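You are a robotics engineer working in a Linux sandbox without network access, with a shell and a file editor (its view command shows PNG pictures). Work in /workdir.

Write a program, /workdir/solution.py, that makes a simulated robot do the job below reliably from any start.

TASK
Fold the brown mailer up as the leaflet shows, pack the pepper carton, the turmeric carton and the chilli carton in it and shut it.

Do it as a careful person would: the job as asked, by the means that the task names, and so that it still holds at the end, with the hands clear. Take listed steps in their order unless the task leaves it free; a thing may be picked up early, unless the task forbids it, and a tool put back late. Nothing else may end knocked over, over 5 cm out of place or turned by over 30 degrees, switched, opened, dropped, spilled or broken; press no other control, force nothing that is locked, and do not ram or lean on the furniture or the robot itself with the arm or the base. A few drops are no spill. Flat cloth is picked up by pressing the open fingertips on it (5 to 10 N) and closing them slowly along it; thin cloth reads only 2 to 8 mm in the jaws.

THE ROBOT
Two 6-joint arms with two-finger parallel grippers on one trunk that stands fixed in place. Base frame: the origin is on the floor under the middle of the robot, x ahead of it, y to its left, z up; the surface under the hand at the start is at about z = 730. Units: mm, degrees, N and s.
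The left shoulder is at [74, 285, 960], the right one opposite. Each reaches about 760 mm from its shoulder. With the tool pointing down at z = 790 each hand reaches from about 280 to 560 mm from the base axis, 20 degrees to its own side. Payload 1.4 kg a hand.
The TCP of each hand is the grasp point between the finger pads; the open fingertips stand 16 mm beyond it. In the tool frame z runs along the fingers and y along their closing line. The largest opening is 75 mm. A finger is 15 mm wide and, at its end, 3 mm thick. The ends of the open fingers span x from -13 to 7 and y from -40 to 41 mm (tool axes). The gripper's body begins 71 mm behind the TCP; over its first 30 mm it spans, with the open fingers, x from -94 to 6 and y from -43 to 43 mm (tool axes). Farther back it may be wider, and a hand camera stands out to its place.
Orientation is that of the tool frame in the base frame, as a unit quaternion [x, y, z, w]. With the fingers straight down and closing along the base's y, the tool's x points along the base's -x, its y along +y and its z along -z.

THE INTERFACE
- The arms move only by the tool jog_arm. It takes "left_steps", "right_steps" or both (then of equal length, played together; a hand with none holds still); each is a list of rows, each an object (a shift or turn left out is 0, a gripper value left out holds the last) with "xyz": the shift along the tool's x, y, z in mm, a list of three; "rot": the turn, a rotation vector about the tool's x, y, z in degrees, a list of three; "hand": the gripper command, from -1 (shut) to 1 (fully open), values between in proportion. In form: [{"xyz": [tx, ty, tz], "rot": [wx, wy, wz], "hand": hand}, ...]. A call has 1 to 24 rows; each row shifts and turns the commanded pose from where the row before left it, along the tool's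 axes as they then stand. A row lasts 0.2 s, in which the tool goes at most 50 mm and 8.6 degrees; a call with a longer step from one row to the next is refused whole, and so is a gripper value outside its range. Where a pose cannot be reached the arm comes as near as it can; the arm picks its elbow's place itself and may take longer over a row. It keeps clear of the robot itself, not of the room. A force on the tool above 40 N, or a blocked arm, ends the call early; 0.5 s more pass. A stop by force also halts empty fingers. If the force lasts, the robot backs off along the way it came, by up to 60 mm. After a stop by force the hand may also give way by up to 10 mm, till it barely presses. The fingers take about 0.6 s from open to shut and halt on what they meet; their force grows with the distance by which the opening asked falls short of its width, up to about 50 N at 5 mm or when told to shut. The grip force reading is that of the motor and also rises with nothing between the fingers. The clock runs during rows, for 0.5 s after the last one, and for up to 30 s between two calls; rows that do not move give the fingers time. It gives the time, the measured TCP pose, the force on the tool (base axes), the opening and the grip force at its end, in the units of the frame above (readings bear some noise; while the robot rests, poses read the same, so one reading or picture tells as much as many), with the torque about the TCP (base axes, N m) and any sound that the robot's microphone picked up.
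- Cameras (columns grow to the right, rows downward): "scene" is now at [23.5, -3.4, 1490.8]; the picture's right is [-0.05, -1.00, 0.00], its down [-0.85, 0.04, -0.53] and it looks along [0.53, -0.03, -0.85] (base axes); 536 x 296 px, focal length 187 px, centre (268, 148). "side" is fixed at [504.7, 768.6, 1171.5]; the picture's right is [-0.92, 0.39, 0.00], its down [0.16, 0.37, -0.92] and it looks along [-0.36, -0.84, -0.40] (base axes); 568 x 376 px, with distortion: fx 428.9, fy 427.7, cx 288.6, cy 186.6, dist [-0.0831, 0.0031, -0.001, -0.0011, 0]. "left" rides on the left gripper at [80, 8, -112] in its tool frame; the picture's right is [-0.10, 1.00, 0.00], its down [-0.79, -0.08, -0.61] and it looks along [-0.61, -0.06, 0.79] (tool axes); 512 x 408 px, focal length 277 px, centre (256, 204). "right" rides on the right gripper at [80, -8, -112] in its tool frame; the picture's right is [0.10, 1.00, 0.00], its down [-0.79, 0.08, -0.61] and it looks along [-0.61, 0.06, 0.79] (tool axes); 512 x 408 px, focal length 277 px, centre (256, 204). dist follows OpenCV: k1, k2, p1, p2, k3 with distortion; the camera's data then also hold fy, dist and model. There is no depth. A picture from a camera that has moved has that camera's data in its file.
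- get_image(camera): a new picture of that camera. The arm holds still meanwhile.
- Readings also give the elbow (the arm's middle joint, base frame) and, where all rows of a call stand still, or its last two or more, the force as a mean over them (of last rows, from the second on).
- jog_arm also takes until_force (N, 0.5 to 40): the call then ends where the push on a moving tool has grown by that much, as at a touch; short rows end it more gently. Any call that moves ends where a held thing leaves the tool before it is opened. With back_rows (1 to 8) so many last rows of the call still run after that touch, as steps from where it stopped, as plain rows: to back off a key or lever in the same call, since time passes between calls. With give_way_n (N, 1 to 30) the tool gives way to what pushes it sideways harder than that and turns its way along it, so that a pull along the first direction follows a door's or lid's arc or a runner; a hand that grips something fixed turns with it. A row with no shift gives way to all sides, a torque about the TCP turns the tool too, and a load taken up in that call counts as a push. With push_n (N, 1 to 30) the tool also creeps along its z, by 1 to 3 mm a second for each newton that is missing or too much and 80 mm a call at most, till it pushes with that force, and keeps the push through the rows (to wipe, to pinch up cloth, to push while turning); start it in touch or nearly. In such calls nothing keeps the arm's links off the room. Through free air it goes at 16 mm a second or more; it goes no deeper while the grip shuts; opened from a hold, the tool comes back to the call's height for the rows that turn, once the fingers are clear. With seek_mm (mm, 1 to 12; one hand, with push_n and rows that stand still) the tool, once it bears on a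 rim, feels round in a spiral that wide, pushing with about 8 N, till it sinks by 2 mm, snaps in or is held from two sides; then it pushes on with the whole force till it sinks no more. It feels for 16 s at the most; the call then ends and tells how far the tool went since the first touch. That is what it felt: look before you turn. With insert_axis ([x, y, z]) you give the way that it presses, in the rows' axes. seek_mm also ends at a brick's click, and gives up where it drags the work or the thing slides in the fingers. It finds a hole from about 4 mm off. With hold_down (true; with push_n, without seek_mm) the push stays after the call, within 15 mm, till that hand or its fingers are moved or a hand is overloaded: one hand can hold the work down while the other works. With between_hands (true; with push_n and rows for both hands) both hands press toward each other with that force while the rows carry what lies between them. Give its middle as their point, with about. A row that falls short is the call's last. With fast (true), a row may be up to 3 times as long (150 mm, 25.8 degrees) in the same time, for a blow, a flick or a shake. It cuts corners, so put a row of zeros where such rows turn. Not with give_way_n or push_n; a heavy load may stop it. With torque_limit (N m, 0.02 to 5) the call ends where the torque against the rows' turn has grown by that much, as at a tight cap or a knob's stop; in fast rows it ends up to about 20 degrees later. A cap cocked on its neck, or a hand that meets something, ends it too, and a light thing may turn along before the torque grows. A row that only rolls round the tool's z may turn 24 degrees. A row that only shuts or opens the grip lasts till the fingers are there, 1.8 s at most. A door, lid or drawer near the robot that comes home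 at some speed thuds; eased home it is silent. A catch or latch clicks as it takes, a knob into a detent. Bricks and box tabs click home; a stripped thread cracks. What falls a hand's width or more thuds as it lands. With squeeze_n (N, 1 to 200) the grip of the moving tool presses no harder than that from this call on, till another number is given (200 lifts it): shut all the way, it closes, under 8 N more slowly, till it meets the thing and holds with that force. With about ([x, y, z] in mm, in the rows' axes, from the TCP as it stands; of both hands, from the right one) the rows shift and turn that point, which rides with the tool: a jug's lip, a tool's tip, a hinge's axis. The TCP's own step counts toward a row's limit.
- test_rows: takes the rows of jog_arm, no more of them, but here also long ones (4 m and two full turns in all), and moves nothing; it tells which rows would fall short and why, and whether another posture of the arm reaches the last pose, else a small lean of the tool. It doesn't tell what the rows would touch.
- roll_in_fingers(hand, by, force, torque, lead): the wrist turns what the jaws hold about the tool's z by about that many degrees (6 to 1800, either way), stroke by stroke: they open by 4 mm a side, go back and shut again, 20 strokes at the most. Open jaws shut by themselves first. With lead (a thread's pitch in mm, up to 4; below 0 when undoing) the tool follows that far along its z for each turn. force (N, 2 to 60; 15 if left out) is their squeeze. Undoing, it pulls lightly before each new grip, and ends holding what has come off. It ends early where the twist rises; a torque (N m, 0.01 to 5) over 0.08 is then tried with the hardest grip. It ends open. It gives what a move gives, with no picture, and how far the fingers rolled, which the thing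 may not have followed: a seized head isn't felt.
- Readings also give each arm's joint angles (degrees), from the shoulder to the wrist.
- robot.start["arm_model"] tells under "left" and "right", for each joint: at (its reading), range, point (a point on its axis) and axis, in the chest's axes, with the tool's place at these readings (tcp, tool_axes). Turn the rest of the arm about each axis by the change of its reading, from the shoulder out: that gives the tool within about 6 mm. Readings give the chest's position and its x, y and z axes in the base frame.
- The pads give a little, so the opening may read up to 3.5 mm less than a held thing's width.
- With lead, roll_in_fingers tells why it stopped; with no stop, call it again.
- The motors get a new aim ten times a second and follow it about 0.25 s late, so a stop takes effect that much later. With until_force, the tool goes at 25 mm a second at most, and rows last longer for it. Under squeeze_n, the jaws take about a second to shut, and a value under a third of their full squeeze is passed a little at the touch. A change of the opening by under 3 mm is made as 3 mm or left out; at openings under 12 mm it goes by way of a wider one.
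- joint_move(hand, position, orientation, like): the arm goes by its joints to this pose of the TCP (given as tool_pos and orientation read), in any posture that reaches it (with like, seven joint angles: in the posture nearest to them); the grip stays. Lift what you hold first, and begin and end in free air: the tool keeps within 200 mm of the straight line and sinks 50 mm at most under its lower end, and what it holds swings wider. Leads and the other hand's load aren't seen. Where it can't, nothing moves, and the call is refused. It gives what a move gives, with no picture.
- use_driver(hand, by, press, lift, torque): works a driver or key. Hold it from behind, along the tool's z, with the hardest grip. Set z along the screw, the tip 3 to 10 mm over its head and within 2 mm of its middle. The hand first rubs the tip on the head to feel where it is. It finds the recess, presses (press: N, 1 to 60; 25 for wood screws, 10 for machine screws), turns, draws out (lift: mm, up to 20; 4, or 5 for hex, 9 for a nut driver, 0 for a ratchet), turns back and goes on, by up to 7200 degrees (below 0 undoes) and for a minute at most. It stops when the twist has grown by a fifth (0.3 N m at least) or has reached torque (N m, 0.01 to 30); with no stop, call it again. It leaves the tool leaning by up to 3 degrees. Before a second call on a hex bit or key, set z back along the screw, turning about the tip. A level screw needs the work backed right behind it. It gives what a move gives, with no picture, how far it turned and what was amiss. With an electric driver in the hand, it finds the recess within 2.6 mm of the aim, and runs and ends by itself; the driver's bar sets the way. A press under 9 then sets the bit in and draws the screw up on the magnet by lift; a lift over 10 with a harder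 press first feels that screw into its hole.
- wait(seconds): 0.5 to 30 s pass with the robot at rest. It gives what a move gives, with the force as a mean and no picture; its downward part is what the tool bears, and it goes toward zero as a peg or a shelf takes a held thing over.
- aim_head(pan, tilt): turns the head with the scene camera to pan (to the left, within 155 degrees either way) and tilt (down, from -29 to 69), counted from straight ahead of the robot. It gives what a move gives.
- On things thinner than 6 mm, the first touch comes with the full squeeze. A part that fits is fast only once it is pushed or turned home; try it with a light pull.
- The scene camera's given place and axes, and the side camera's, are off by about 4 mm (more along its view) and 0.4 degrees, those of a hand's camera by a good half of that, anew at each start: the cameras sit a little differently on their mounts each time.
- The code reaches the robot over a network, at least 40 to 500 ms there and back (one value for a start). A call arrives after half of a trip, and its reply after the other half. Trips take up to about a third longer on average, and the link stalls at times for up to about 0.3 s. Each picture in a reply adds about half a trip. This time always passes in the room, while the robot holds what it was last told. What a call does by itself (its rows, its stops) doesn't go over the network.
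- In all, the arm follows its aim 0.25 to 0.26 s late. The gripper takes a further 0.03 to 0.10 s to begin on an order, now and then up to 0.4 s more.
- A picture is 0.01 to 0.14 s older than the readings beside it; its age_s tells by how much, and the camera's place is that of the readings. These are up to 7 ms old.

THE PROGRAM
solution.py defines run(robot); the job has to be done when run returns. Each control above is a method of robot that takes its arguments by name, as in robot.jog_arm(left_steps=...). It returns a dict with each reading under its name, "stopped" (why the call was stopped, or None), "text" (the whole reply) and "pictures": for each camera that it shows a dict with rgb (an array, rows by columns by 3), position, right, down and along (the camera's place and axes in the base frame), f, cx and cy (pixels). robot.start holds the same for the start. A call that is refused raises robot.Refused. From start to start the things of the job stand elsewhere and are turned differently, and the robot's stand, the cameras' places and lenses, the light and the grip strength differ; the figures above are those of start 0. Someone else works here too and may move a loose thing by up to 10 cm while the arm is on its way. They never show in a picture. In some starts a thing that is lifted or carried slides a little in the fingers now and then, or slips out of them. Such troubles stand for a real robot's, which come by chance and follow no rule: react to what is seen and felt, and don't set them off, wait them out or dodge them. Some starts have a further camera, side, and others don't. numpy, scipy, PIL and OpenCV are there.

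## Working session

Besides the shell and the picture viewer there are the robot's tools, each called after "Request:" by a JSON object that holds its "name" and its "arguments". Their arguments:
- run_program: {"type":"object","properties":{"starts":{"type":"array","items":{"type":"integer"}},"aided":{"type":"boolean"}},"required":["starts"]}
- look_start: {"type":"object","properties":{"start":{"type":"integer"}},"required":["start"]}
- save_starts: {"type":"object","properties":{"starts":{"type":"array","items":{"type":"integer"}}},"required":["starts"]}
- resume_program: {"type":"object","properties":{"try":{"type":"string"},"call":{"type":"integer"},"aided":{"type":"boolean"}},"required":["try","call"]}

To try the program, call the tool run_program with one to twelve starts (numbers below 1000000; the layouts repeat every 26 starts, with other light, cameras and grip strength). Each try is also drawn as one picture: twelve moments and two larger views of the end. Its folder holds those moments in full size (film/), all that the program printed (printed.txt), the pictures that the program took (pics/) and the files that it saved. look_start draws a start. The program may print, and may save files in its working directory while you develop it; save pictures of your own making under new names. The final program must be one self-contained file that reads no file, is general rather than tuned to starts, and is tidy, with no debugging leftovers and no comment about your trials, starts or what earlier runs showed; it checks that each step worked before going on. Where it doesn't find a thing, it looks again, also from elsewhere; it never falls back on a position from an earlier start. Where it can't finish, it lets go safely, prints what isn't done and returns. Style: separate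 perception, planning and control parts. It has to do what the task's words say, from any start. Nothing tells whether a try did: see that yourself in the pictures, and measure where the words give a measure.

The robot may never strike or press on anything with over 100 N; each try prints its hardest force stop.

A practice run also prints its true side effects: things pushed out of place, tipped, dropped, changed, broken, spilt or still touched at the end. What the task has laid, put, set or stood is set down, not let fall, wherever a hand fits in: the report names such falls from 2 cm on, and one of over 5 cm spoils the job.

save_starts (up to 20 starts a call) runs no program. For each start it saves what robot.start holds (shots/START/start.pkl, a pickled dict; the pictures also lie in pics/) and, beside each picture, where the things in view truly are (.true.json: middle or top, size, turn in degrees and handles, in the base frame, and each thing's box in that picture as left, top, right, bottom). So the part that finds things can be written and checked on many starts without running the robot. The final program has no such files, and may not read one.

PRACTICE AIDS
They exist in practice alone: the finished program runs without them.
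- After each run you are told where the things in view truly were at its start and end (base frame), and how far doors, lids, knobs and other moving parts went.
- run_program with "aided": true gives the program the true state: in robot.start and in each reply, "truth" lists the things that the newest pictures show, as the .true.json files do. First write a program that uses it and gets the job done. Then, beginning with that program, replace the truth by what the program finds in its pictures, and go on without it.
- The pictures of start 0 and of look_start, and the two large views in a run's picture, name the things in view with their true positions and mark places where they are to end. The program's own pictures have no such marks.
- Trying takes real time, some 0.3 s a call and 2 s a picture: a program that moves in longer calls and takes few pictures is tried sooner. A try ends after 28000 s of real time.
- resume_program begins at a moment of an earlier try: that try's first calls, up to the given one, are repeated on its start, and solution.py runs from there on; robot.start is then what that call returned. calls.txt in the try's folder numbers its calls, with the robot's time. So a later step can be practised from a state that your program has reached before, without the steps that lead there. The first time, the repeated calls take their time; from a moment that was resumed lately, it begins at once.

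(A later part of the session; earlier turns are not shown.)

```bash
cd /workdir && ls && wc -l src/*.py && cat src/job.py
```

```text
old
pics
runs
shots
solution.py
src
start0
tools
v
   214 src/arms.py
    58 src/blank.py
    99 src/cartons.py
   490 src/job.py
   149 src/kin.py
     9 src/main.py
   123 src/pic.py
    89 src/route.py
    71 src/solid.py
   156 src/stage.py
   164 src/strokes.py
   356 src/track.py
    82 src/world.py
   181 src/x_dev.py
  2241 total


class Worker:
    """The moves and looks that all steps are made of."""
    FLAT_VIEWS = [((62, 40, 0), (8, -12), -60, 310), ((95, 40, 0), (5, -14), 0, 270), ((62, 40, 0), (20, 10), -90, 240),
                  ((62, 40, 0), (45, -5), -90, 260), ((62, 40, 0), (12, -33), -96, 250), ((62, 40, 0), (35, 0), -140, 260),
                  ((62, 40, 0), (32, 0), 0, 250)]
    BOX_VIEWS = [((40, 15, 45), (14, -20), -55, 300), ((30, 15, 45), (42, -8), -20, 290), ((35, 15, 45), (16, -36), -96, 290),
                 ((45, 15, 45), (45, -8), -90, 290)]
    HIGH_VIEW = ((60, 10, 0), (10, -14), -55, 420)

    def __init__(self, robot):
        self.robot, self.world, self.driver = robot, World(), Driver(robot)
        self.arms, self.move = self.driver.arms, self.driver.move
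        self.eyes, self.strokes = Eyes(robot, self.arms, self.world), Strokes(self.world)
        self.router, self.stager = Router(self.arms, self.world), Stager(self.arms, self.world)
        self.holder = self.carried = None

    def reach(self, goals):
        goals = {side: self.arms[side].nearest(goal) for side, goal in goals.items()}
        try:
            moves = self.router.plan(goals)
        except NoWay:
            if len(goals) < 2:
                raise
            self.reach({RIGHT: self.stager.at_rest(RIGHT)})
            moves = self.router.plan(goals)
        for paths in moves:
            self.driver.play(paths)
            for side in paths:
                self.arms[side].aim = goals[side]

    def stroke(self, side, keys, speed=60.0, rest=0):
        if min(self.stager.gap({side: key.aim, -side: self.arms[-side].aim}) for key in keys) < 3:
            raise NoWay('the other hand is in the way')
        self.eyes.tracker.loosen(**{crease: 9.0 for key in keys for crease in key.angles})
        self.move({side: [key.aim for key in keys]}, speed, rest)
        for key in keys:
            self.world.angles.update(key.angles)

    def press(self, side, aim, others=None):
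        """One hand presses the card down, while the other may go to its place."""
        self.reach({side: aim.backed(20), **(others or {})})
        self.move({side: [aim.backed(3), aim]}, 45)

    def shift(self, side, shifts, through=()):
        """Moves a hand by the first of these shifts that it reaches."""
        arm = self.arms[side]
        aims = [(through[-1] if through else arm.aim).moved(shift) for shift in shifts]
        self.move({side: [*through, next((aim for aim in aims if arm.margin(aim) > 1), aims[-1])]}, 110)

    def withdraw(self, side, way, through=()):
        """Draws a hand back along its fingers, or more upwards where it has to."""
        along = (through[-1] if through else self.arms[side].aim).R[:, 2]
        self.shift(side, [part * way * unit(lift * Z - along) for part in (1, 0.6, 0.3) for lift in (0, 1, 9)], through)

    def let_go(self, side, opening=30.0):
        arm = self.arms[side]
        if self.holder == side:
            self.holder = None
            self.eyes.tracker.loosen(front=6)
        self.withdraw(side, 50, [arm.aim.backed(0), arm.aim.backed(0).opened(max(opening, arm.aim.opening))])

    def go_to_view(self, view, sides, frame=None):
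        """Brings these hands to a viewpoint, and tells which of them got there."""
        frame = level(*self.world.mailer[:2, 3], -90, BOARD_Z) if frame is None else frame
        frame[0, 3] = max(frame[0, 3], 300)
        goals = {side: self.stager.viewpoint(side, frame, *view) for side in sides}
        for some in [sides] + [[side] for side in sides if len(sides) > 1]:
            try:
                self.reach({side: goals[side] for side in some})
                return some
            except NoWay:
                continue
        return []

    def free_hands(self):
        return [side for side in self.arms if side != self.holder]

    def views(self):
        return self.BOX_VIEWS if self.world.angles['back'] > 30 else self.FLAT_VIEWS[:4]

    def look(self, shift=6.0, turn=3.0, views=None):
        """Looks at the mailer with the free hands, from more viewpoints where the first ones do not bear the model out."""
        tracker, pictures = self.eyes.tracker, []
        tracker.loosen(shift, turn, **dict.fromkeys(CREASES, 1.5))
        for view in views or self.views():
            pictures = pictures[-2:] + [self.eyes.picture(side) for side in self.go_to_view(view, self.free_hands())]
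            if len(pictures) > 1:
                if tracker.update(pictures):
                    return pictures
                tracker.loosen(6, 3)
                if tracker.update(pictures, far=True):
                    return pictures
        raise Trouble('the mailer is not where it was')

    def calibrate(self, views):
        """Looks at the resting mailer from several postures, to learn where the hands truly are."""
        pictures = []
        for view in views:
            taken = [self.eyes.picture(side) for side in self.go_to_view(view, self.free_hands())]
            pictures += [picture for picture in taken if self.eyes.tracker.update([picture])]
        if len({picture.arm.side for picture in pictures}) < 2:
            raise Trouble('the hands do not see the mailer')
        return pictures

    def survey(self):
        """Finds the mailer from the head, with the hands out of the way."""
        self.reach({side: self.stager.aside(side) for side in self.arms})
        for pan, tilt in ((0, 58), (-20, 50), (20, 66)):
            self.robot.aim_head(pan=pan, tilt=tilt)
            scene = self.eyes.picture()
            if (self.eyes.find_blank if self.world.angles['back'] < 30 else self.eyes.find_mailer)(scene):
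                return scene
        raise Trouble('the mailer is not found')

    def recover(self):
        """Frees the hands and finds the mailer again, from high above it or from the head."""
        for ask_head in (False, True, True):
            try:
                self.clear_hands()
                if ask_head:
                    self.survey()
                self.look(12, 6, [self.HIGH_VIEW])
                return self.look(3, 2)
            except Trouble as trouble:
                print(f'While looking again: {trouble}.')
        raise Failure('finding the mailer again')

    def clear_hands(self):
        """Sets down what is carried, lets go and lifts both hands over all that may stand on the board."""
        if self.carried:
            (side, aim), self.carried = self.carried, None
            if self.arms[side].width > 34:
                self.reach({side: aim.moved(72 * Z)})
                self.move({side: aim}, 60)
        for side in sorted(self.arms, key=lambda side: side == self.holder):
            arm = self.arms[side]
            if self.stager.room(side, arm.aim, self.world.obstacles()) < 25 or arm.aim.point[2] < BOARD_Z + 70:
                with suppress(Trouble):
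                    self.let_go(side, 45 if side == self.holder or arm.width > 0.6 else 0)
        self.holder = None
        for side, arm in self.arms.items():
            if (rise := BOARD_Z + 200 - arm.aim.point[2]) > 10:
                with suppress(Trouble):
                    self.shift(side, [part * rise * (Z - side * out * Y) for part in (1, 0.7, 0.4) for out in (0.3, 0)])

    def give_up(self):
        try:
            self.clear_hands()
        except (Trouble, self.robot.Refused) as trouble:
            print(f'The hands are not clear: {trouble}.')

    def ensure(self, what, done, action, tries=3):
        """Acts until the pictures show that a step is done."""
        for _ in range(tries):
            if done():
                return
            try:
                action()
            except Trouble as trouble:
                print(f'While {what}: {trouble}.')
                self.recover()
        if not done():
            raise Failure(what)


class Job(Worker):
    """The steps of the leaflet, in their order."""
    LID_SLOPE, TUCK_SLOPE = 94.0, 118.0

    def work(self):
        angles = self.world.angles
        self.get_ready()
        self.ensure('folding the front wall up', lambda: angles['front'] > 55, self.fold_front)
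        self.ensure('lifting the lid', lambda: angles['back'] > 35, self.lift_lid)
        self.ensure('folding the back wall up', lambda: angles['back'] > 74, self.fold_back)
        for side in (LEFT, RIGHT):
            self.ensure('folding the ears in', lambda: not self.open_ears(side), lambda: self.fold_ears(side))
        for side in (RIGHT, LEFT):
            self.ensure('rolling the side walls in', lambda: self.world.locked(side), lambda: self.roll_side(side), 4)
        for name in CartonFinder.COLOURS:
            self.ensure(f'packing the {name} carton', lambda: self.world.in_box(name), lambda: self.pack(name), 5)
        self.ensure('shutting the lid', self.is_shut, self.shut_lid)

    def get_ready(self):
        self.ensure('looking for the blank', lambda: self.eyes.tracker.knows_arms(), self.first_look)

    def first_look(self):
        pictures = [self.survey()]
        pictures += [picture for side in self.arms if self.eyes.tracker.update([picture := self.eyes.picture(side)])]
        self.eyes.find_cartons(pictures + self.calibrate(self.FLAT_VIEWS[:2]))

    def lay_blank(self, goal):
        def placed():
            D = inv(goal) @ self.world.mailer
            return abs(D[0, 3] - D[1, 3]) < 7 and np.hypot(*D[:2, 3]) < 15 and abs(heading(D)) < 4

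        self.ensure('clearing the board', lambda: not self.stager.in_the_way(goal), lambda: self.clear_way(goal), 8)
        self.ensure('laying the blank straight', placed, lambda: self.drag(goal), 8)

    def clear_way(self, goal):
        name = self.stager.in_the_way(goal)[0]
        side = self.stager.nearer_hand(name)
        self.pull_carton(side, name, self.stager.free_spot(side, name, self.stager.taken_ground(goal)))

    def drag(self, goal):
        end, ways = self.stager.drag(goal)
        self.reach({side: way[0].moved(21 * Z) for side, way in ways.items()})
        pressing = {side: [replace(aim, force=-11 * Z) for aim in way] for side, way in ways.items()}
        self.move({side: [way[0].moved(2 * Z)] + pressing[side] for side, way in ways.items()}, 45, rest=1)
        for _ in range(4):
            lags = {side: (way[-1].point - self.arms[side].where()) * [1, 1, 0] for side, way in ways.items()}
            if max(map(np.linalg.norm, lags.values())) < 3:
                break
            self.move({side: replace(arm.aim, point=arm.aim.point + 0.9 * lags[side]) for side, arm in self.arms.items()}, 45, rest=1)
        self.move({side: [pressing[side][-1], way[-1].moved(25 * Z)] for side, way in ways.items()}, 100)
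        self.world.mailer = end
        self.look(8, 4)

    def fold_front(self):
        self.lay_blank(self.stager.work_place(at_edge=True))
        if not self.eyes.tracker.knows_arms(closely=True):
            self.calibrate(self.FLAT_VIEWS[1:])
        under, over, away = self.strokes.front_wall()
        self.press(LEFT, self.strokes.press(LEFT, -10, 24, (30, 15), -44), {RIGHT: under[0].aim})
        self.stroke(RIGHT, under[1:], 40)
        self.stroke(RIGHT, over, rest=1)
        self.stroke(RIGHT, away, 100)
        self.withdraw(LEFT, 40)
        self.look()

    def pinch_wall(self, side, u, lean):
        """Takes the front wall between the fingers, follows its edge up and draws the mailer to its work place."""
        grip, front = self.strokes.wall_grip(side, u, lean), np.radians(self.world.angles['front'])
        slack, drop = 52 * np.cos(front), 52 * (1 - np.sin(front))
        around = grip.moved(-slack / 2 * self.world.mailer[:3, 1] - drop * Z).opened(34 + abs(slack))
        self.reach({side: around.backed(48 + drop)})
        self.holder = side
        self.move({side: [around, grip]}, rest=2)
        if self.arms[side].width < 0.6:
            raise Trouble('the front wall is not between the fingers')
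        place = self.stager.work_place()
        self.move({side: self.strokes.wall_grip(side, u, lean, place)}, 40)
        self.world.mailer, self.world.angles['front'] = place, 90.0

    def release_wall(self):
        """Lets the front wall go; it leans out until a side wall holds its ear."""
        if self.holder:
            self.let_go(self.holder, 40)
            self.world.angles['front'] = 86.0 if any(map(self.world.locked, self.arms)) else 68.0

    def hold_wall(self, side):
        """Pinches the front wall, sets the mailer on its work place and holds it down there."""
        if self.holds_wall(side):
            return
        self.release_wall()
        self.pinch_wall(side, 49 if self.world.locked(side) else 56, 36)
        self.move({side: replace(self.arms[side].aim, force=-8 * Z)}, 40)
        self.look(8, 4)
        if not self.holds_wall(side):
            raise Trouble('the front wall has slid in the fingers')

    def holds_wall(self, side):
        u, v, _ = apply(inv(self.world.mailer), self.arms[side].where())
        return self.holder == side and self.arms[side].width > 0.6 and abs(v + 46) < 9 and 30 < side * u < 78

    def square_up(self):
        """Brings the mailer back to its work place if it has strayed."""
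        off = inv(self.stager.work_place()) @ self.world.mailer
        if np.hypot(*off[:2, 3]) > 55 or abs(heading(off)) > 6:
            self.hold_wall(LEFT)
            self.release_wall()
            self.look()

    def lift_lid(self):
        """Tips the blank to get a finger under the lid, and gives the back wall its first fold."""
        self.pinch_wall(LEFT, 40, 15)
        self.look(8, 4)
        strokes, grip = self.strokes, self.arms[LEFT].aim
        beside = [strokes.under_lid(*point).aim for point in ((142, 150, 22), (138, 150, 7), (100, 150, 6))]
        self.reach({RIGHT: beside[0]})
        self.move({LEFT: [strokes.tipped(grip, LEFT, 10)] * 2, RIGHT: beside[1:]})
        self.move({LEFT: [grip, grip.opened(30), grip.opened(30).moved(44 * Z)]})
        self.holder = None
        self.press(LEFT, strokes.press(LEFT, 66, -8, (40, -6), -140))
        self.world.angles.update(front=74, back=5, lid=1, wingR=10)
        self.eyes.tracker.loosen(5, 2, back=2, lid=2, wingR=2.9)
        self.eyes.tracker.update([self.eyes.picture(RIGHT)])
        self.stroke(RIGHT, strokes.lid_lift(), 80)
        self.withdraw(LEFT, 50)
        self.look(8, 4)

    def fold_back(self):
        self.square_up()
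        rise, over, away = self.strokes.back_wall()
        self.press(LEFT, self.strokes.flap_press(LEFT), {RIGHT: rise[0].aim})
        self.stroke(RIGHT, rise[1:], 80)
        self.stroke(RIGHT, over, 40)
        self.driver.wait(4)
        self.stroke(RIGHT, away, 100)
        self.withdraw(LEFT, 50)
        self.world.angles.update(front=64, bearL=-15, bearR=-15)
        self.eyes.tracker.loosen(front=9, bearL=9, bearR=9)
        self.look(10, 5)

    def open_ears(self, side):
        return [wall for wall in ('back', 'front') if self.world.angles[wall[0] + 'ear' + SUFFIX[side]] < 72]

    def fold_ears(self, side):
        self.hold_wall(-side)
        for wall in self.open_ears(side):
            keys, away = self.strokes.ear(side, wall)
            self.reach({side: keys[0].aim.backed(35)})
            self.stroke(side, keys, 70, rest=2)
            self.stroke(side, away, 100)
        self.look(3, 2)

    def roll_side(self, side):
        self.hold_wall(-side)
        strokes = self.strokes
        held, (under, roll, shut) = self.arms[-side].aim, strokes.side_wall(side)
        if self.world.angles['outer' + SUFFIX[side]] > 25:
            over = strokes.over_wall(side)
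            self.reach({side: over[0].aim})
            self.stroke(side, over[1:] + roll[-1:])
        else:
            self.reach({side: under[0]})
            tipping = [strokes.tipped(held, -side, 8)] * 2 + [held.backed(0), held]
            self.move({side: under[1:] + [roll[0].aim, roll[1].aim], -side: tipping}, 50)
            self.stroke(side, roll[2:], 70)
        self.stroke(side, shut, 40, rest=3)
        self.release_wall()
        self.shift(-side, [side * way * Y + 10 * Z for way in (110, 80, 55)])
        self.latch_wall(side)
        self.eyes.tracker.loosen(wingR=9, wingL=9, back=9)
        self.look(10, 5)
        if self.world.locked(side):
            folds = dict(outer=89.5, top=87, inner=93, fear=89.5, bear=89.5)
            self.eyes.tracker.settle(**{name + SUFFIX[side]: angle for name, angle in folds.items()})

    def latch_wall(self, side):
        """Tilts the clamped wall inwards till its tab clicks into the base, and lets go."""
        clamp, self.holder = self.strokes.wall_clamp, side
        self.driver.sounds()
        for tilt in (13, 18, 23):
            self.move({side: clamp(side, tilt, force=(2, 0, -10))}, rest=1)
            if 'click' in self.driver.sounds():
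                break
        self.move({side: [clamp(side, tilt, 27, u=81), clamp(side, 0, 27)]}, 80)
        self.let_go(side)

    def see_carton(self, side, name):
        """Looks for a carton with one hand from where it is, then from above its last place, then from the head."""
        if self.eyes.find_cartons([self.eyes.picture(side)], [name]).get(name, 99) < 3:
            return
        if name in self.world.cartons:
            place = self.world.cartons[name][:2, 3]
            for lean in (-15, -40, 15):
                if self.go_to_view(((0, 0, 10), (0, lean), -90, 290), [side], self.stager.facing(side, place)):
                    if self.eyes.find_cartons([self.eyes.picture(side)], [name]).get(name, 99) < 6:
                        return
        self.world.cartons.pop(name, None)
        self.eyes.find_cartons([self.survey()] + [self.eyes.picture(side) for side in self.arms], [name])
        if name not in self.world.cartons:
            raise Trouble(f'the {name} carton is not found')

    def pull_carton(self, side, name, goal):
        """Draws a carton over the board with a fingertip on its top."""
        first, last = self.stager.carton_pull(side, name, goal)
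        self.reach({side: first.opened(60).backed(55), -side: self.stager.at_rest(-side)})
        expected = self.world.cartons[name][:3, 3].copy()
        self.see_carton(side, name)
        if np.linalg.norm(self.world.cartons[name][:3, 3] - expected) > 30:
            return
        first, last = self.stager.carton_pull(side, name, goal)
        self.reach({side: first.backed(28)})
        self.move({side: [first.moved(3 * Z), replace(first, force=-11 * Z)]}, 40)
        self.move({side: replace(last, force=-11 * Z)}, 70, rest=1)
        self.move({side: [last.moved(15 * Z - 10 * unit(last.point - first.point)), last.opened(60).backed(55)]}, 120)
        self.world.cartons[name][:2, 3] = goal
        self.see_carton(side, name)

    def take_carton(self, name):
        """Grips a carton across its width, after drawing it to where that can be done. Gives the hand and its lean."""
        if name not in self.world.cartons:
            self.see_carton(RIGHT, name)
        for _ in range(6):
            side = self.stager.nearer_hand(name)
            self.reach({-side: self.stager.at_rest(-side)})
            if not (grip := self.stager.carton_grip(side, name)):
                self.pull_carton(side, name, self.stager.free_spot(side, name))
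                continue
            self.reach({side: grip[1].moved(45 * Z)})
            self.see_carton(side, name)
            if (grip := self.stager.carton_grip(side, name)) and np.linalg.norm(grip[1].point + 45 * Z - self.arms[side].aim.point) < 25:
                lean, aim = grip
                self.reach({side: aim.moved(25 * Z)})
                self.move({side: [aim, aim.opened(30)]}, rest=2)
                if abs(self.arms[side].width - 38.5) > 3:
                    raise Trouble(f'the {name} carton is not between the fingers')
                return side, lean
        raise Trouble(f'the {name} carton cannot be taken')

    def pack(self, name):
        side, lean = self.take_carton(name)
        arm, tracker = self.arms[side], self.eyes.tracker
        del self.world.cartons[name]
        self.holder, self.carried = side, (side, arm.aim)
        self.move({side: arm.aim.moved(72 * Z)}, 100)
        self.reach({side: self.stager.carton_place(side, lean)[0]})
        tracker.loosen(3, 1.5)
        if not tracker.update([self.eyes.picture(side, self.stager.held_carton(arm.aim, lean))]):
            self.look()
        home, free = self.lower_carton(side, lean)
        self.move({side: home}, 40, rest=1)
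        self.holder = self.carried = None
        self.move({side: free}, rest=2)
        self.withdraw(side, 70)
        self.see_packed(name)

    def lower_carton(self, side, lean):
        """Lowers the carried carton to the mailer's floor, a little to one side if it lands on something."""
        for nudge in (0, 3.5, -3.5):
            over, down, *last = self.stager.carton_place(side, lean, nudge)
            self.reach({side: over})
            self.move({side: [down.towards(over, 0.25), down]}, 50, rest=1)
            if self.arms[side].where()[2] < down.point[2] + 4.5:
                return last
            self.move({side: over}, 80)
        raise Trouble('the carton does not go down')

    def see_packed(self, name):
        """Looks into the mailer, from more viewpoints if the first do not show a carton."""
        for first in range(len(self.BOX_VIEWS)):
            pictures = self.look(4, 2, self.BOX_VIEWS[first:] + self.BOX_VIEWS[:first])
            if name in self.eyes.find_cartons(pictures, doubt=10):
                return

    def is_shut(self):
        return self.world.angles['back'] + self.world.angles['lid'] > 172

    def take_lid(self, side):
        strokes, angles = self.strokes, self.world.angles
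        slope = angles['back'] + angles['lid']
        grip = replace(strokes.lid_grip(side, slope, 60), R=strokes.lid_grip(side, max(slope, 72)).R)
        self.reach({side: grip.backed(90), -side: self.stager.at_rest(-side)})
        self.holder = side
        self.move({side: [grip, strokes.lid_grip(side, max(slope, 76), 12), strokes.lid_grip(side, max(slope, 78))]}, 70, rest=2)
        self.tilt_lid(self.LID_SLOPE)

    def tilt_lid(self, slope):
        self.world.mailer = self.stager.work_place()
        self.stroke(self.holder, [Key(self.strokes.lid_grip(self.holder, slope), {'lid': slope - self.world.angles['back']})], 50)

    def release_lid(self, side, slope):
        self.move({side: self.strokes.lid_release(side, slope)}, 70)
        wing = 'wing' + SUFFIX[side]
        self.world.angles[wing] = min(self.world.angles[wing], 98)

    def fold_wing(self, side):
        self.look()
        slope = self.world.angles['back'] + self.world.angles['lid']
        keys = self.strokes.wing(side, slope)
        self.reach({side: keys[0].aim.backed(30)})
        self.stroke(side, keys[:4], 70)
        self.stroke(side, keys[4:], 50, rest=2)
        return slope

    def shut_lid(self):
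        strokes = self.strokes
        self.take_lid(LEFT)
        slope = self.fold_wing(RIGHT)
        self.release_lid(LEFT, slope)
        self.holder = RIGHT
        self.release_lid(LEFT, self.fold_wing(LEFT))
        self.tilt_lid(self.TUCK_SLOPE)
        self.look()
        slope = self.world.angles['back'] + self.world.angles['lid']
        self.reach({LEFT: strokes.tuck(LEFT, slope, -35, 44).aim})
        self.stroke(LEFT, [strokes.tuck(LEFT, slope, tuck, 44, push=push) for tuck, push in ((0, 0), (35, 2), (65, 3), (95, 4.5), (112, 5))])
        self.stroke(LEFT, [strokes.tuck(LEFT, slope, 113, 36)], rest=2)
        self.release_lid(RIGHT, slope)
        self.holder = None
        self.stroke(LEFT, [strokes.tuck(LEFT, slope, 113, 36, lean, inward=2) for slope, lean in ((132, 12), (144, 22), (157, 30))], 40)
        self.stroke(LEFT, [strokes.lid_top(LEFT, *key) for key in ((159, 36, 10, 2), (165, 50, 0, 2), (180, 50, -5, 6))], 40, rest=2)
        self.withdraw(LEFT, 115)
        self.world.angles.update(back=90, lid=90)
        self.eyes.tracker.loosen(back=9, lid=9)
        self.look(8, 4)
```

```bash
cd /workdir && cat src/blank.py src/world.py src/strokes.py src/stage.py
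```

```text
def mirrored(points):
    return [(-u, v) for u, v in points]


def symmetric(half):
    return half + mirrored(half[::-1])


def make_panels():
    """The blank, flat: name -> (parent, hinge point, hinge axis, outline). u points right, v to the lid."""
    notch = [(10.5, -98), (9.1, -92.8), (5.2, -88.9), (0.01, -87.5)]
    tuck = [(75, 188), (75, 216), (72.3, 226), (65, 233.3), (55, 236)]
    panels = {
        'base': (None, (0, 0), X, symmetric([(85.5, -46), (85.5, 46)])),
        'front': ('base', (0, -46), -X, symmetric([(83, -46), (83, -98)] + notch)),
        'back': ('base', (0, 46), X, symmetric([(83, 46), (83, 98)])),
        'lid': ('back', (0, 98), X, symmetric([(77, 98), (77, 188)])),
        'tuck': ('lid', (0, 188), X, symmetric(tuck))}
    ear = [(83, 48.5), (121, 48.5), (125, 52), (125, 80), (96, 96), (83, 96.5)]
    wing = [(77, 101), (85, 102.5), (95, 107), (105, 116), (114, 127), (121, 138), (121, 168), (77, 183)]
    inner = [(143, -43), (192.5, -40.5), (192.5, -9), (194.5, -8), (194.5, 8), (192.5, 9), (192.5, 40.5), (143, 43)]
    for side, s in (('R', 1), ('L', -1)):
        for name, parent, u, outline in (
                ('fear', 'front', 83, [(u, -v) for u, v in ear]), ('bear', 'back', 83, ear), ('wing', 'lid', 77, wing),
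                ('outer', 'base', 85.5, [(85.5, -47), (138, -47), (138, 47), (85.5, 47)]),
                ('top', 'outer' + side, 138, [(138, -43.5), (143, -43.5), (143, 43.5), (138, 43.5)]),
                ('inner', 'top' + side, 143, inner)):
            panels[name + side] = (parent, (s * u, 0), -s * Y, outline if s > 0 else mirrored(outline))
    return {n: (p, np.array([*h, 0.0]), a, np.array([[*q, 0.0] for q in o])) for n, (p, h, a, o) in panels.items()}


PANELS = make_panels()


def panel_frames(angles):
    """Where each panel's flat outline goes in the mailer's frame at these fold angles."""
    frames = {}
    for name, (parent, hinge, axis, _) in PANELS.items():
        frames[name] = np.eye(4) if parent is None else frames[parent] @ turn_about(hinge, axis, angles.get(name, 0.0))
    return frames


def make_labels():
    image = np.full((1000, 1000), -1, np.int16)
    for k, (_, _, _, outline) in enumerate(PANELS.values()):
        cv2.fillPoly(image, [np.int32((outline[:, :2] + 250) * 32)], k, shift=4)
    return image


LABELS = make_labels()


def panel_at(points):
    """The number of the panel at these points of the flat blank, or -1."""
    cells = np.clip(np.rint((points[..., :2] + 250) * 2), 0, 999).astype(int)
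    return LABELS[cells[..., 1], cells[..., 0]]


def panel_points(step=9.0):
    """Points spread over each panel and along its rim."""
    out = {}
    for name, (_, _, _, outline) in PANELS.items():
        rim = [a + (b - a) * t for a, b in zip(outline, np.roll(outline, -1, 0))
               for t in np.arange(0, 1, step / max(step, np.linalg.norm(b - a)))]
        lo, hi = outline.min(0), outline.max(0)
        contour = outline[:, :2].astype(np.float32)
        grid = [(u, v, 0.0) for u in np.arange(lo[0], hi[0], 1.6 * step) for v in np.arange(lo[1], hi[1], 1.6 * step)
                if cv2.pointPolygonTest(contour, (float(u), float(v)), True) > 4]
        out[name] = np.array(rim + grid)
    return out


PANEL_POINTS = panel_points()
SUFFIX = {RIGHT: 'R', LEFT: 'L'}
LOWEST = 'the lowest corner of the fingertips'
BOARD, BOARD_Z, BOARD_THICKNESS = np.array([900.0, 360.0]), 740.0, 10.0
CARTON = np.array([40.0, 62.0, 17.0])
CARTON_TOP = np.array([(u, v, 0.5) for u in (-0.5, 0, 0.5) for v in (-0.5, -0.17, 0.17, 0.5)]) * CARTON
CARTON_CORNERS = np.array([(u, v, z) for u in (-0.5, 0.5) for v in (-0.5, 0.5) for z in (-0.5, 0.5)]) * CARTON


class World:
    """What is known of the things on the board. The board's y points away from the robot."""
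    LEAFLET_GAP, LEAFLET_LEAN = 28.0, np.radians(30)

    def __init__(self):
        self.board = self.mailer = None
        self.angles = {name: 0.0 for name in PANELS if name != 'base'}
        self.cartons = {}

    def board_margin(self, points):
        """How far inside the board's edge these points are."""
        return (BOARD / 2 - np.abs((points[..., :2] - self.board[:2, 3]) @ self.board[:2, :2])).min(-1)

    def headroom(self, points):
        """How far points are above the board and in front of the leaflet, which leans back behind its far edge."""
        if self.board is None:
            return points[:, 2] - BOARD_Z
        _, y, z = apply(inv(self.board), points).T
        return np.minimum(z, (BOARD[1] / 2 + self.LEAFLET_GAP - y) * np.cos(self.LEAFLET_LEAN) + z * np.sin(self.LEAFLET_LEAN))

    def card(self, frame=None):
        """Points all over the mailer, where it is or at another pose."""
        frame, folds = self.mailer if frame is None else frame, panel_frames(self.angles)
        return np.concatenate([apply(frame @ folds[name], points) for name, points in PANEL_POINTS.items()])

    def obstacles(self, but=None):
        """Points on all that stands above the board, with one carton left out."""
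        points = [np.zeros((0, 3)) if self.mailer is None else self.card()]
        points = np.concatenate(points + [apply(T, CARTON_TOP) for name, T in self.cartons.items() if name != but])
        return points[points[:, 2] > BOARD_Z + 4]

    def in_box(self, name):
        return name in self.cartons and (np.abs(apply(inv(self.mailer), self.cartons[name][:3, 3])[:2]) < [70, 32]).all()

    def locked(self, side):
        """Whether a side wall stands by itself: one that is not latched springs half open."""
        return self.angles['outer' + SUFFIX[side]] > 80


class Hand:
    """Aims of one hand, given in a frame and written for the right hand: the left one's are mirrored in u."""

    def __init__(self, frame, side, lean=(0, 0), camera=-45.0, tip=TIP, opening=0.0):
        self.frame, self.side = frame, side
        self.usual = dict(lean=lean, camera=camera, tip=tip, opening=opening)

    def __call__(self, u, v, z, force=(0, 0, 0), **changes):
        style = {**self.usual, **changes}
        (lean_u, lean_v), s = style['lean'], self.side
        camera = style['camera'] if s == RIGHT else 180 - style['camera']
        R = from_rotvec([-lean_v, s * lean_u, 0]) @ rot(Z, camera) @ np.diag([1.0, -1.0, -1.0])
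        if style['tip'] is LOWEST:
            tip = TIP + np.clip(-8 * R[2], -1, 1) * [7, 3 + style['opening'] / 2, 0]
        else:
            tip = np.array(style['tip'], float) * [1, s, 1]
        F = self.frame[:3, :3]
        return Aim(apply(self.frame, [s * u, v, z]), F @ R, tip, F @ (np.array(force, float) * [s, 1, 1]), float(style['opening']))


@dataclass
class Key:
    """An aim of the working hand, and the crease angles to expect when it is there."""
    aim: Aim
    angles: dict = field(default_factory=dict)


def polar(hand, hinge, out):
    """Aims about a level crease: radius, fold angle and the push that the crease needs."""
    hinge, out = np.array([*hinge, 0.0]), np.array([*out, 0.0])

    def at(radius, angle, push=0.0, **style):
        c, s = np.cos(np.radians(angle)), np.sin(np.radians(angle))
        return hand(*(hinge + radius * (c * out + s * Z)), force=push * (c * Z - s * out), **style)
    return at


class Strokes:
    """The ways of the fingers for each fold, laid out on the mailer as it was last seen.

    Card springs back to a little over half of its fold, so each crease is folded almost flat to leave it square."""

    def __init__(self, world):
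        self.world = world

    def hand(self, side, **style):
        return Hand(self.world.mailer, side, **style)

    def press(self, side, u, v, lean, camera):
        return self.hand(side, lean=lean, camera=camera, tip=LOWEST)(u, v, 1, force=(0, 0, -15))

    def flap_press(self, side):
        """Both fingertips, wide apart, on a side flap: they keep the blank from turning."""
        return self.hand(side, lean=(40, 0), camera=0, tip=(7, 0, 16), opening=54)(160, 0, 1, force=(0, 0, -22))

    def wall_grip(self, side, u, lean, frame=None):
        """The front wall between the fingers."""
        return Hand(self.world.mailer if frame is None else frame, side, (lean, 0), 0, (0, 0, 0))(u, -46, 37)

    def tipped(self, aim, side, angle):
        """An aim that rides with the mailer as this is tipped over its bottom edge on one side."""
        T = turn_about(apply(self.world.mailer, [side * 85, 0, 0]), self.world.mailer[:3, 1], side * angle)
        return replace(aim, point=apply(T, aim.point) + 2 * Z, R=T[:3, :3] @ aim.R, force=np.zeros(3))

    def front_wall(self):
        """Under the corner that overhangs the board; up and over; and back."""
        hand = self.hand(RIGHT, lean=(5, -16), camera=0, tip=(2, 0, 16))
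        at = polar(hand, (70, -46), (0, -1))
        fold = lambda *angles: [Key(at(39, angle), {'front': angle}) for angle in angles]
        return ([Key(hand(70, -114, 18)), Key(hand(70, -112, -9)), Key(hand(70, -87, -8))] + fold(10, 32, 55),
                fold(75, 95, 115, 135, 148, 158), fold(140, 115, 90) + [Key(at(45, 60), {'front': 88})])

    def behind_back(self, radius, angle, push, lean, back, lid=0):
        at = polar(self.hand(RIGHT, camera=-90, tip=(4, 0, 16)), (52, 46), (0, 1))
        return Key(at(radius, angle, push, lean=lean), {'back': back, 'lid': lid})

    def under_lid(self, u, v, z, lean=(54, -4), back=0, lid=0, wing=0):
        return Key(self.hand(RIGHT, lean=lean, camera=-90, tip=(4, 0, 16))(u, v, z), {'back': back, 'lid': lid, 'wingR': wing})

    def lid_lift(self):
        """From under the wing up to past square, back, and out to the right."""
        under, behind = self.under_lid, self.behind_back
        return [under(78, 149, 11, (54, -4), 12, 5, 28), under(54, 143, 26, (54, -2), 25, 8, 44), under(52, 128, 56, (53, 2), 38, 12, 40),
                under(52, 104, 76, (52, 6), 52, 16, 28), *self.back_rise(), behind(74, 114, 2.5, (36, 8), 110, 6), behind(76, 85, 0, (46, 12), 80),
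                behind(78, 62, 0, (50, 10), 62), under(52, 114, 42, (52, 6), 53, 0, 23), under(150, 136, 40, (52, 2), 53, 0, 23)]

    def back_rise(self):
        behind = self.behind_back
        return [behind(78, 66, 2, (50, 10), 62, 12), behind(76, 85, 2.2, (46, 12), 80, 14), behind(75, 105, 2.5, (40, 10), 100, 10)]

    def back_wall(self):
        """In behind the back wall and up; over until the lid lies on the base; and away."""
        under, behind, back = self.under_lid, self.behind_back, self.world.angles['back']
        way_in = [under(150, 136, 40, (52, 2), back, 0, 23), behind(78, min(back - 20, 50), 0, (52, 6), back)]
        over = [behind(60, 143, 4, (20, 3), 140, 6), behind(48, 156, 6, (14, 0), 152), behind(47, 161, 6, (12, 0), 158, -5)]
        away = [behind(48, 140, 0, (24, 5), 135), behind(46, 110, 0, (42, 10), 108), behind(44, 85, 0, (48, 14), 88), behind(44, 60, 0, (48, 14), 88),
                under(135, 78, 45, (48, 14), 88, 0, 18)]
        return way_in + self.back_rise() + [behind(72, 125, 3, (30, 6), 120, 8)], over, away

    def ear(self, side, wall):
        """A fingertip's way round an ear's crease, and away. The back wall gives as its ear is pressed onto it."""
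        rest, ear, keys = self.world.angles[wall], wall[0] + 'ear', []
        if wall == 'front':
            v, table = -73, [(-45, rest, 34, (28, -3), 0), (0, rest, 36, (32, -3), 0), (45, rest, 38, (38, 0), 0), (90, rest, 40, (38, 0), 0),
                             (130, rest, 41, (34, 0), -10), (168, rest, 39, (32, 0), -20)]
        else:
            v, table = 70, [(min(self.world.angles[ear + SUFFIX[side]] - 28, -45), rest, 29, (42, 8), -90), (0, rest + 2, 29, (44, 4), -90), (45, 84, 29, (50, -14), -92),
                            (90, 78, 29, (44, -38), -96), (125, 66, 29, (8, -46), -96), (158, 54, 29, (6, -46), -96)]
        for angle, tilt, radius, lean, camera in table:
            frame = panel_frames({wall: tilt, ear + 'R': angle})[ear + 'R']
            aim = self.hand(side, lean=lean, camera=camera)(*apply(frame, [83 + radius, v, -4]), force=frame[:3, 2] * max(angle, 0) / 70)
            keys.append(Key(aim, {wall: tilt, ear + SUFFIX[side]: max(angle, 0)}))
        return keys, [keys[4], Key(keys[4].aim.backed(60), {wall: rest if wall == 'front' else 68, ear + SUFFIX[side]: 90})]

    def side_wall(self, side):
        """The inner finger's way under a side flap, up and over; then both fingers close on the double wall."""
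        hand, S = self.hand(side, camera=-90, lean=(45, -10)), SUFFIX[side]

        def key(outer, over, lean, opening=0.0):
            frame = panel_frames({'outerR': outer, 'topR': over / 2, 'innerR': over / 2})['innerR']
            aim = hand(*apply(frame, [178, -6, -2]), force=frame[:3, 2] * min(over, 80) / 35, lean=lean, opening=opening, tip=(0, opening / 2 + 1, 16))
            return Key(aim, {'outer' + S: outer, 'top' + S: over / 2, 'inner' + S: over / 2})

        under = [hand(228, -10, 24), hand(214, -10, 7), hand(180, -8, 7)]
        roll = [key(8, 6, (45, -10)), key(22, 20, (45, -14)), key(45, 41, (42, -20)), key(68, 60, (34, -26), 20), key(85, 80, (24, -28), 50),
                key(86, 110, (20, -28), 50)]
        shut = [Key(hand(79, -6, 27, lean=(10, -28), opening=26)), Key(self.wall_clamp(side, 0, 22, u=81)),
                Key(self.wall_clamp(side), {'outer' + S: 90, 'top' + S: 82, 'inner' + S: 98})]
        return under, roll, shut

    def over_wall(self, side):
        """The inner finger's way onto a side wall that has sprung half open."""
        hand = self.hand(side, camera=-90, lean=(34, -28), opening=50, tip=(0, 26, 16))
        return [Key(hand(u, -6, z)) for u, z in ((98, 80), (92, 58), (55, 56))]

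    def wall_clamp(self, side, tilt=0, opening=0, force=(0, 0, 0), u=83):
        """A side wall between the fingers; tilted inwards they press its foot home."""
        return self.hand(side, camera=-90, lean=(-tilt, -28))(u, -6, 26, opening=opening, force=force)

    def lid_frame(self, slope, back=None):
        """The frame of the lid's crease: u along it, z along the lid and v out of its outer face."""
        back = np.radians(self.world.angles['back'] if back is None else back)
        return self.world.mailer @ pose(rot(X, slope - 90), [0, 46 + 52 * np.cos(back), 52 * np.sin(back)])

    def lid_hand(self, side, slope):
        return Hand(self.lid_frame(slope), side, lean=(70, 0), camera=0)

    def lid_grip(self, side, slope, opening=0.0):
        """The lid between the fingers, from its side."""
        return self.lid_hand(side, slope)(59, 0, 29, opening=opening)

    def lid_release(self, side, slope):
        """The front finger gives way to the wing as it springs back, and the hand draws off sideways."""
        hand = self.lid_hand(side, slope)
        wide, out = hand(59, 2, 29, tip=(0, -28, 16), opening=56), hand.frame[:3, 1]
        return [hand(59, 0, 29), wide, wide.backed(45).moved(4 * out), wide.backed(75).moved(8 * out)]

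    def wing(self, side, slope):
        """The back finger's way round a wing's crease; it ends with the wing squeezed flat onto the lid."""
        hand, wing = self.lid_hand(side, slope), 'wing' + SUFFIX[side]

        def key(angle, radius, opening):
            c, s = np.cos(np.radians(angle)), np.sin(np.radians(angle))
            push = max(angle, 0) / 55 * (opening > 30)
            return Key(hand(77 + radius * c + 2 * s, 2 * c - radius * s, 44 - max(angle - 90, 0) / 7, force=(-push * s, -push * c, 0),
                            tip=(0, opening / 2 + 1, 16), opening=opening), {wing: max(angle, 0)})

        return [key(-40, 32, 50), key(0, 32, 50), key(45, 32, 52), key(90, 32, 56), key(125, 31, 52), key(150, 27, 34), key(165, 22, 16),
                Key(self.lid_grip(side, slope), {wing: 172})]

    def tuck(self, side, slope, tuck, opening, lean=0, push=0.0, inward=0.0):
        """The front finger on the tuck's outer face, with the other finger behind the lid."""
        lid, c, s = self.lid_frame(slope), np.cos(np.radians(tuck)), np.sin(np.radians(tuck))
        point = apply(lid, [0, 2 * c - 33 * s, 90 - inward + 33 * c + 2 * s])
        hand = Hand(pose(self.world.mailer[:3, :3] @ rot(X, lean), point), side, (25, 0), 0, (7, opening / 2 + 1, 16), opening)
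        return Key(replace(hand(12, 0, 0), force=-push * lid[:3, :3] @ [0, c, s]), {'lid': slope - self.world.angles['back'], 'tuck': max(tuck, 0)})

    def lid_top(self, side, slope, opening, lean, force):
        """The back finger on the lid's outer face."""
        frame = pose(self.world.mailer[:3, :3] @ rot(X, lean), apply(self.lid_frame(slope), [0, 1.5, 58]))
        aim = Hand(frame, side, (25, 0), 0, (7, -opening / 2 - 1, 16), opening)(12, 0, 0)
        return Key(replace(aim, force=-force * Z), {'lid': slope - self.world.angles['back'], 'tuck': 92})


def way_between(first, last, count):
    """Poses along a straight, evenly turning way over the board."""
    turn = wrap(heading(last) - heading(first))
    return [pose(rot(Z, turn * t) @ first[:3, :3], first[:3, 3] + (last - first)[:3, 3] * t) for t in np.linspace(0, 1, count)]


class Stager:
    """Picks places on the board, and how the hands stand there so that they keep clear of things and of the robot."""
    TIPS = 6
    BEST_PLACE, OVERHANG = np.array([382.0, 4.0]), 16.0
    SLOTS = [(-42, -48.5), (5, -4), (46, 41)]
    LANES = np.array([(u, v, 0) for u in range(100, 201, 20) for v in range(110, 191, 20)]
                     + [(s * u, v, 0) for s in (-1, 1) for u in range(190, 271, 20) for v in range(-45, 26, 14)])

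    def __init__(self, arms, world):
        self.arms, self.world = arms, world

    def room(self, side, aim, things):
        """The least clearance of an arm at an aim, its joints' limits included."""
        arm = self.arms[side]
        q = arm.solve(replace(aim, force=np.zeros(3)))
        margin = arm.kin.margin(q)
        if margin < -10:
            return 1.5 * margin
        solids = arm.solids(q, aim.opening)
        beads, sizes = solids.beads()
        each = solids.distances(things).min(1, initial=99)
        each[:self.TIPS] += 5
        floor = (self.world.headroom(beads) - sizes)[solids.owner >= self.TIPS].min() + 4
        return min(1.5 * margin, floor, (TRUNK.distances(beads) - sizes).min() - 8, each.min())

    def gap(self, aims):
        """How far the arms are apart at these aims."""
        right, left = (self.arms[side].solids(self.arms[side].solve(aims[side]), aims[side].opening) for side in (RIGHT, LEFT))
        beads, sizes = left.beads()
        return (right.distances(beads) - sizes).min()

    def work_place(self, at_edge=False):
        """Where the mailer faces the robot; at the edge, the right corner of its flat front wall overhangs the board."""
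        board, corner = self.world.board, apply(level(0, 0, -90, 0), [70, -87, 0])
        spots = np.mgrid[-400:401, slice(1) if at_edge else slice(-9, 28, 3), :1].reshape(3, -1).T - (BOARD[1] / 2 + self.OVERHANG) * Y
        spots = (apply(board, spots) - corner)[:, :2]
        return level(*spots[np.argmin((spots - self.BEST_PLACE) ** 2 @ [3, 1])], -90, BOARD_Z + 1)

    def taken_ground(self, goal):
        """Points on the board that the blank passes on its way to a goal, or the fingers as they slide under it there."""
        points = [self.world.card(frame) for frame in way_between(self.world.mailer, goal, 9)] + [apply(goal, self.LANES)]
        points.append(apply(self.work_place(), self.LANES[self.LANES[:, 1] < 100]))
        return cKDTree(np.concatenate(points)[:, :2])

    def in_the_way(self, goal):
        ground = self.taken_ground(goal)
        return [name for name, T in self.world.cartons.items() if ground.query(apply(T, CARTON_TOP)[:, :2])[0].min() < 14]

    def nearer_hand(self, name):
        return min(self.arms, key=lambda side: np.linalg.norm(self.arms[side].kin.base - self.world.cartons[name][:3, 3]))

    def free_spot(self, side, name, ground=None):
        """A place on the board to which a carton can be drawn straight, and where the hand can take it however it lies."""
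        start, base = self.world.cartons[name][:2, 3], self.arms[side].kin.base[:2]
        spots = np.mgrid[200:720:10, -460:461:10].reshape(2, -1).T.astype(float)
        others = [apply(T, CARTON_TOP) for other, T in self.world.cartons.items() if other != name]
        things = cKDTree(np.concatenate([self.world.card()] + others)[:, :2])
        lines = start + (spots - start)[:, None] * np.linspace(0.1, 1, 10)[:, None]
        length = np.linalg.norm(spots - start, axis=1)
        needs = [self.world.board_margin(spots) - 42, length - 30, things.query(lines)[0].min(1) - min(42, things.query(start)[0] - 4)]
        if ground:
            needs.append(ground.query(spots)[0] - 60)
        wishes = [spots[:, 0] - 320, 515 - np.linalg.norm(spots - base, axis=1), things.query(spots)[0] - 70]
        score = 10 * np.minimum(needs, 0).sum(0) + np.minimum(np.min(wishes, 0), 25) * (0.3 if ground else 1) - 0.06 * length
        return spots[np.argmax(score)]

    def facing(self, side, point):
        """A frame on the board whose v points away from an arm's foot."""
        out = point[:2] - self.arms[side].kin.base[:2]
        return level(*point[:2], np.degrees(np.arctan2(out[1], out[0])) - 90, BOARD_Z)

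    def carton_pull(self, side, name, goal):
        """A fingertip on a carton's top, where it lies and at its goal."""
        first, things = self.world.cartons[name][:2, 3], self.world.obstacles(but=name)

        def finger(point, lean, camera):
            aim = Hand(self.facing(side, point), side, lean, camera, LOWEST)(0, 0, CARTON[2])
            room = min(self.room(side, way, things) for way in (aim.moved(-8 * Z), aim.opened(60).backed(55)))
            return min(room, 14) - 0.05 * np.hypot(*lean) - 0.02 * abs(camera + 90), aim

        leans = [(u, v) for u in (0, -25, 25) for v in range(-60, 41, 10)]
        ends = first, goal + unit(goal - first) * (12 + 0.06 * np.linalg.norm(goal - first))
        pairs = [[max((finger(end, lean, camera) for lean in leans), key=lambda f: f[0]) for end in ends] for camera in (-90, -30, -150, 10)]
        return [aim for _, aim in max(pairs, key=lambda pair: min(pair[0][0], pair[1][0]))]

    def carton_hold(self, side, frame, lean, opening):
        return Hand(frame, side, lean=(0, -lean), camera=-90, opening=opening)(0, -3, 0)

    def carton_grip(self, side, name):
        """How far the hand leans, and its aim, to take a carton across its width; None where there is no room for it."""
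        things, options = self.world.obstacles(but=name), []
        for lean in (22, 27, 32, 37):
            for half in (0, 180):
                aim = self.carton_hold(side, self.world.cartons[name] @ pose(rot(Z, half)), lean, 66)
                room = min(self.room(side, aim.moved(z * Z), things) for z in (0, 45))
                options.append((min(room, 12) - 0.1 * abs(lean - 34), lean, aim))
        room, *grip = max(options, key=lambda option: option[0])
        return grip if room > 4 else None

    def held_carton(self, aim, lean):
        """The pose of a carton in a hand at an aim."""
        return aim.pose() @ inv(self.carton_hold(RIGHT, np.eye(4), lean, 0).pose())

    def carton_place(self, side, lean, nudge=0.0):
        """Aims over the first free slot, down in it, at its end and open there. Near a wall the carton is tilted."""
        packed = [apply(inv(self.world.mailer), T[:3, 3])[0] for name, T in self.world.cartons.items() if self.world.in_box(name)]
        down, home = max(self.SLOTS, key=lambda slot: min([abs(slot[1] - u) for u in packed] + [30]))

        def hold(u, lift):
            tilt = np.clip((abs(u) - 32) * 0.75, 0, 14)
            frame = self.world.mailer @ pose(rot(Y, -np.sign(u) * tilt), [u, 6, 9.5 + lift + tilt / 3])
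            return self.carton_hold(side, frame, lean, 30)

        last = hold(home, 0)
        return hold(down + nudge, 72), hold(down + nudge, 1.5), last, last.moved(1.5 * self.world.mailer[:3, 0]).opened(44)

    def drag(self, goal):
        """The way of the blank in one stroke towards a goal, and of the two fingertips that press on it."""
        first, turn = self.world.mailer, wrap(heading(goal) - heading(self.world.mailer))
        pivot = pose(p=[0, 60, 0])
        strokes = int(np.ceil(abs(turn) / 50 + 1e-6))
        frames = [F @ inv(pivot) for F in way_between(first @ pivot, goal @ pivot, 6 * strokes + 1)[:7]]
        across = frames[3][1, :3]
        ring = 12 * np.array([(np.cos(a), np.sin(a), 0) for a in np.arange(8) * np.pi / 4])
        things, options = self.world.obstacles(), []
        for v, half, left, camera in product((0, 30, 60, 100, 140), (110, 90, 70), (0, 25, 50), (-70, -40)):
            spots = {s: v * Y + (left - s * half) * across for s in self.arms}
            if any((panel_at(spot + ring) < 0).any() for spot in spots.values()):
                continue
            ways = {s: [Hand(level(*apply(F, spot)[:2], -90, BOARD_Z + 1), s, (7, -6), camera, LOWEST)(0, 0, 1) for F in frames]
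                    for s, spot in spots.items()}
            ends = [{s: way[k] for s, way in ways.items()} for k in (0, -1)]
            room = [min(self.room(s, aim, things), self.world.board_margin(aim.point) - 14) for end in ends for s, aim in end.items()]
            room += [self.gap(end) - 18 for end in ends]
            options.append((min(*room, 12) + 0.06 * half - 0.01 * (v + left) - 0.002 * camera, ways))
        return frames[-1], max(options, key=lambda option: option[0])[1]

    def viewpoint(self, side, frame, spot, lean, camera, distance):
        """An aim at which a spot of a frame lies in the clear upper part of a hand's picture."""
        return Hand(frame, side, lean, camera, np.array([80, -8, -112]) + distance * unit([-0.36, 0.03, 0.93]), 75)(*spot)

    def aside(self, side):
        """A hand out of the head's view of the board."""
        return Hand(level(300, 0, -90, BOARD_Z), side, lean=(10, -10), opening=75)(430, -20, 240)

    def at_rest(self, side):
        """A hand beside the mailer, out of the other's way."""
        return Hand(level(*self.world.mailer[:2, 3], -90, BOARD_Z), side, lean=(20, -10), camera=-60, opening=75)(190, -30, 130)
```

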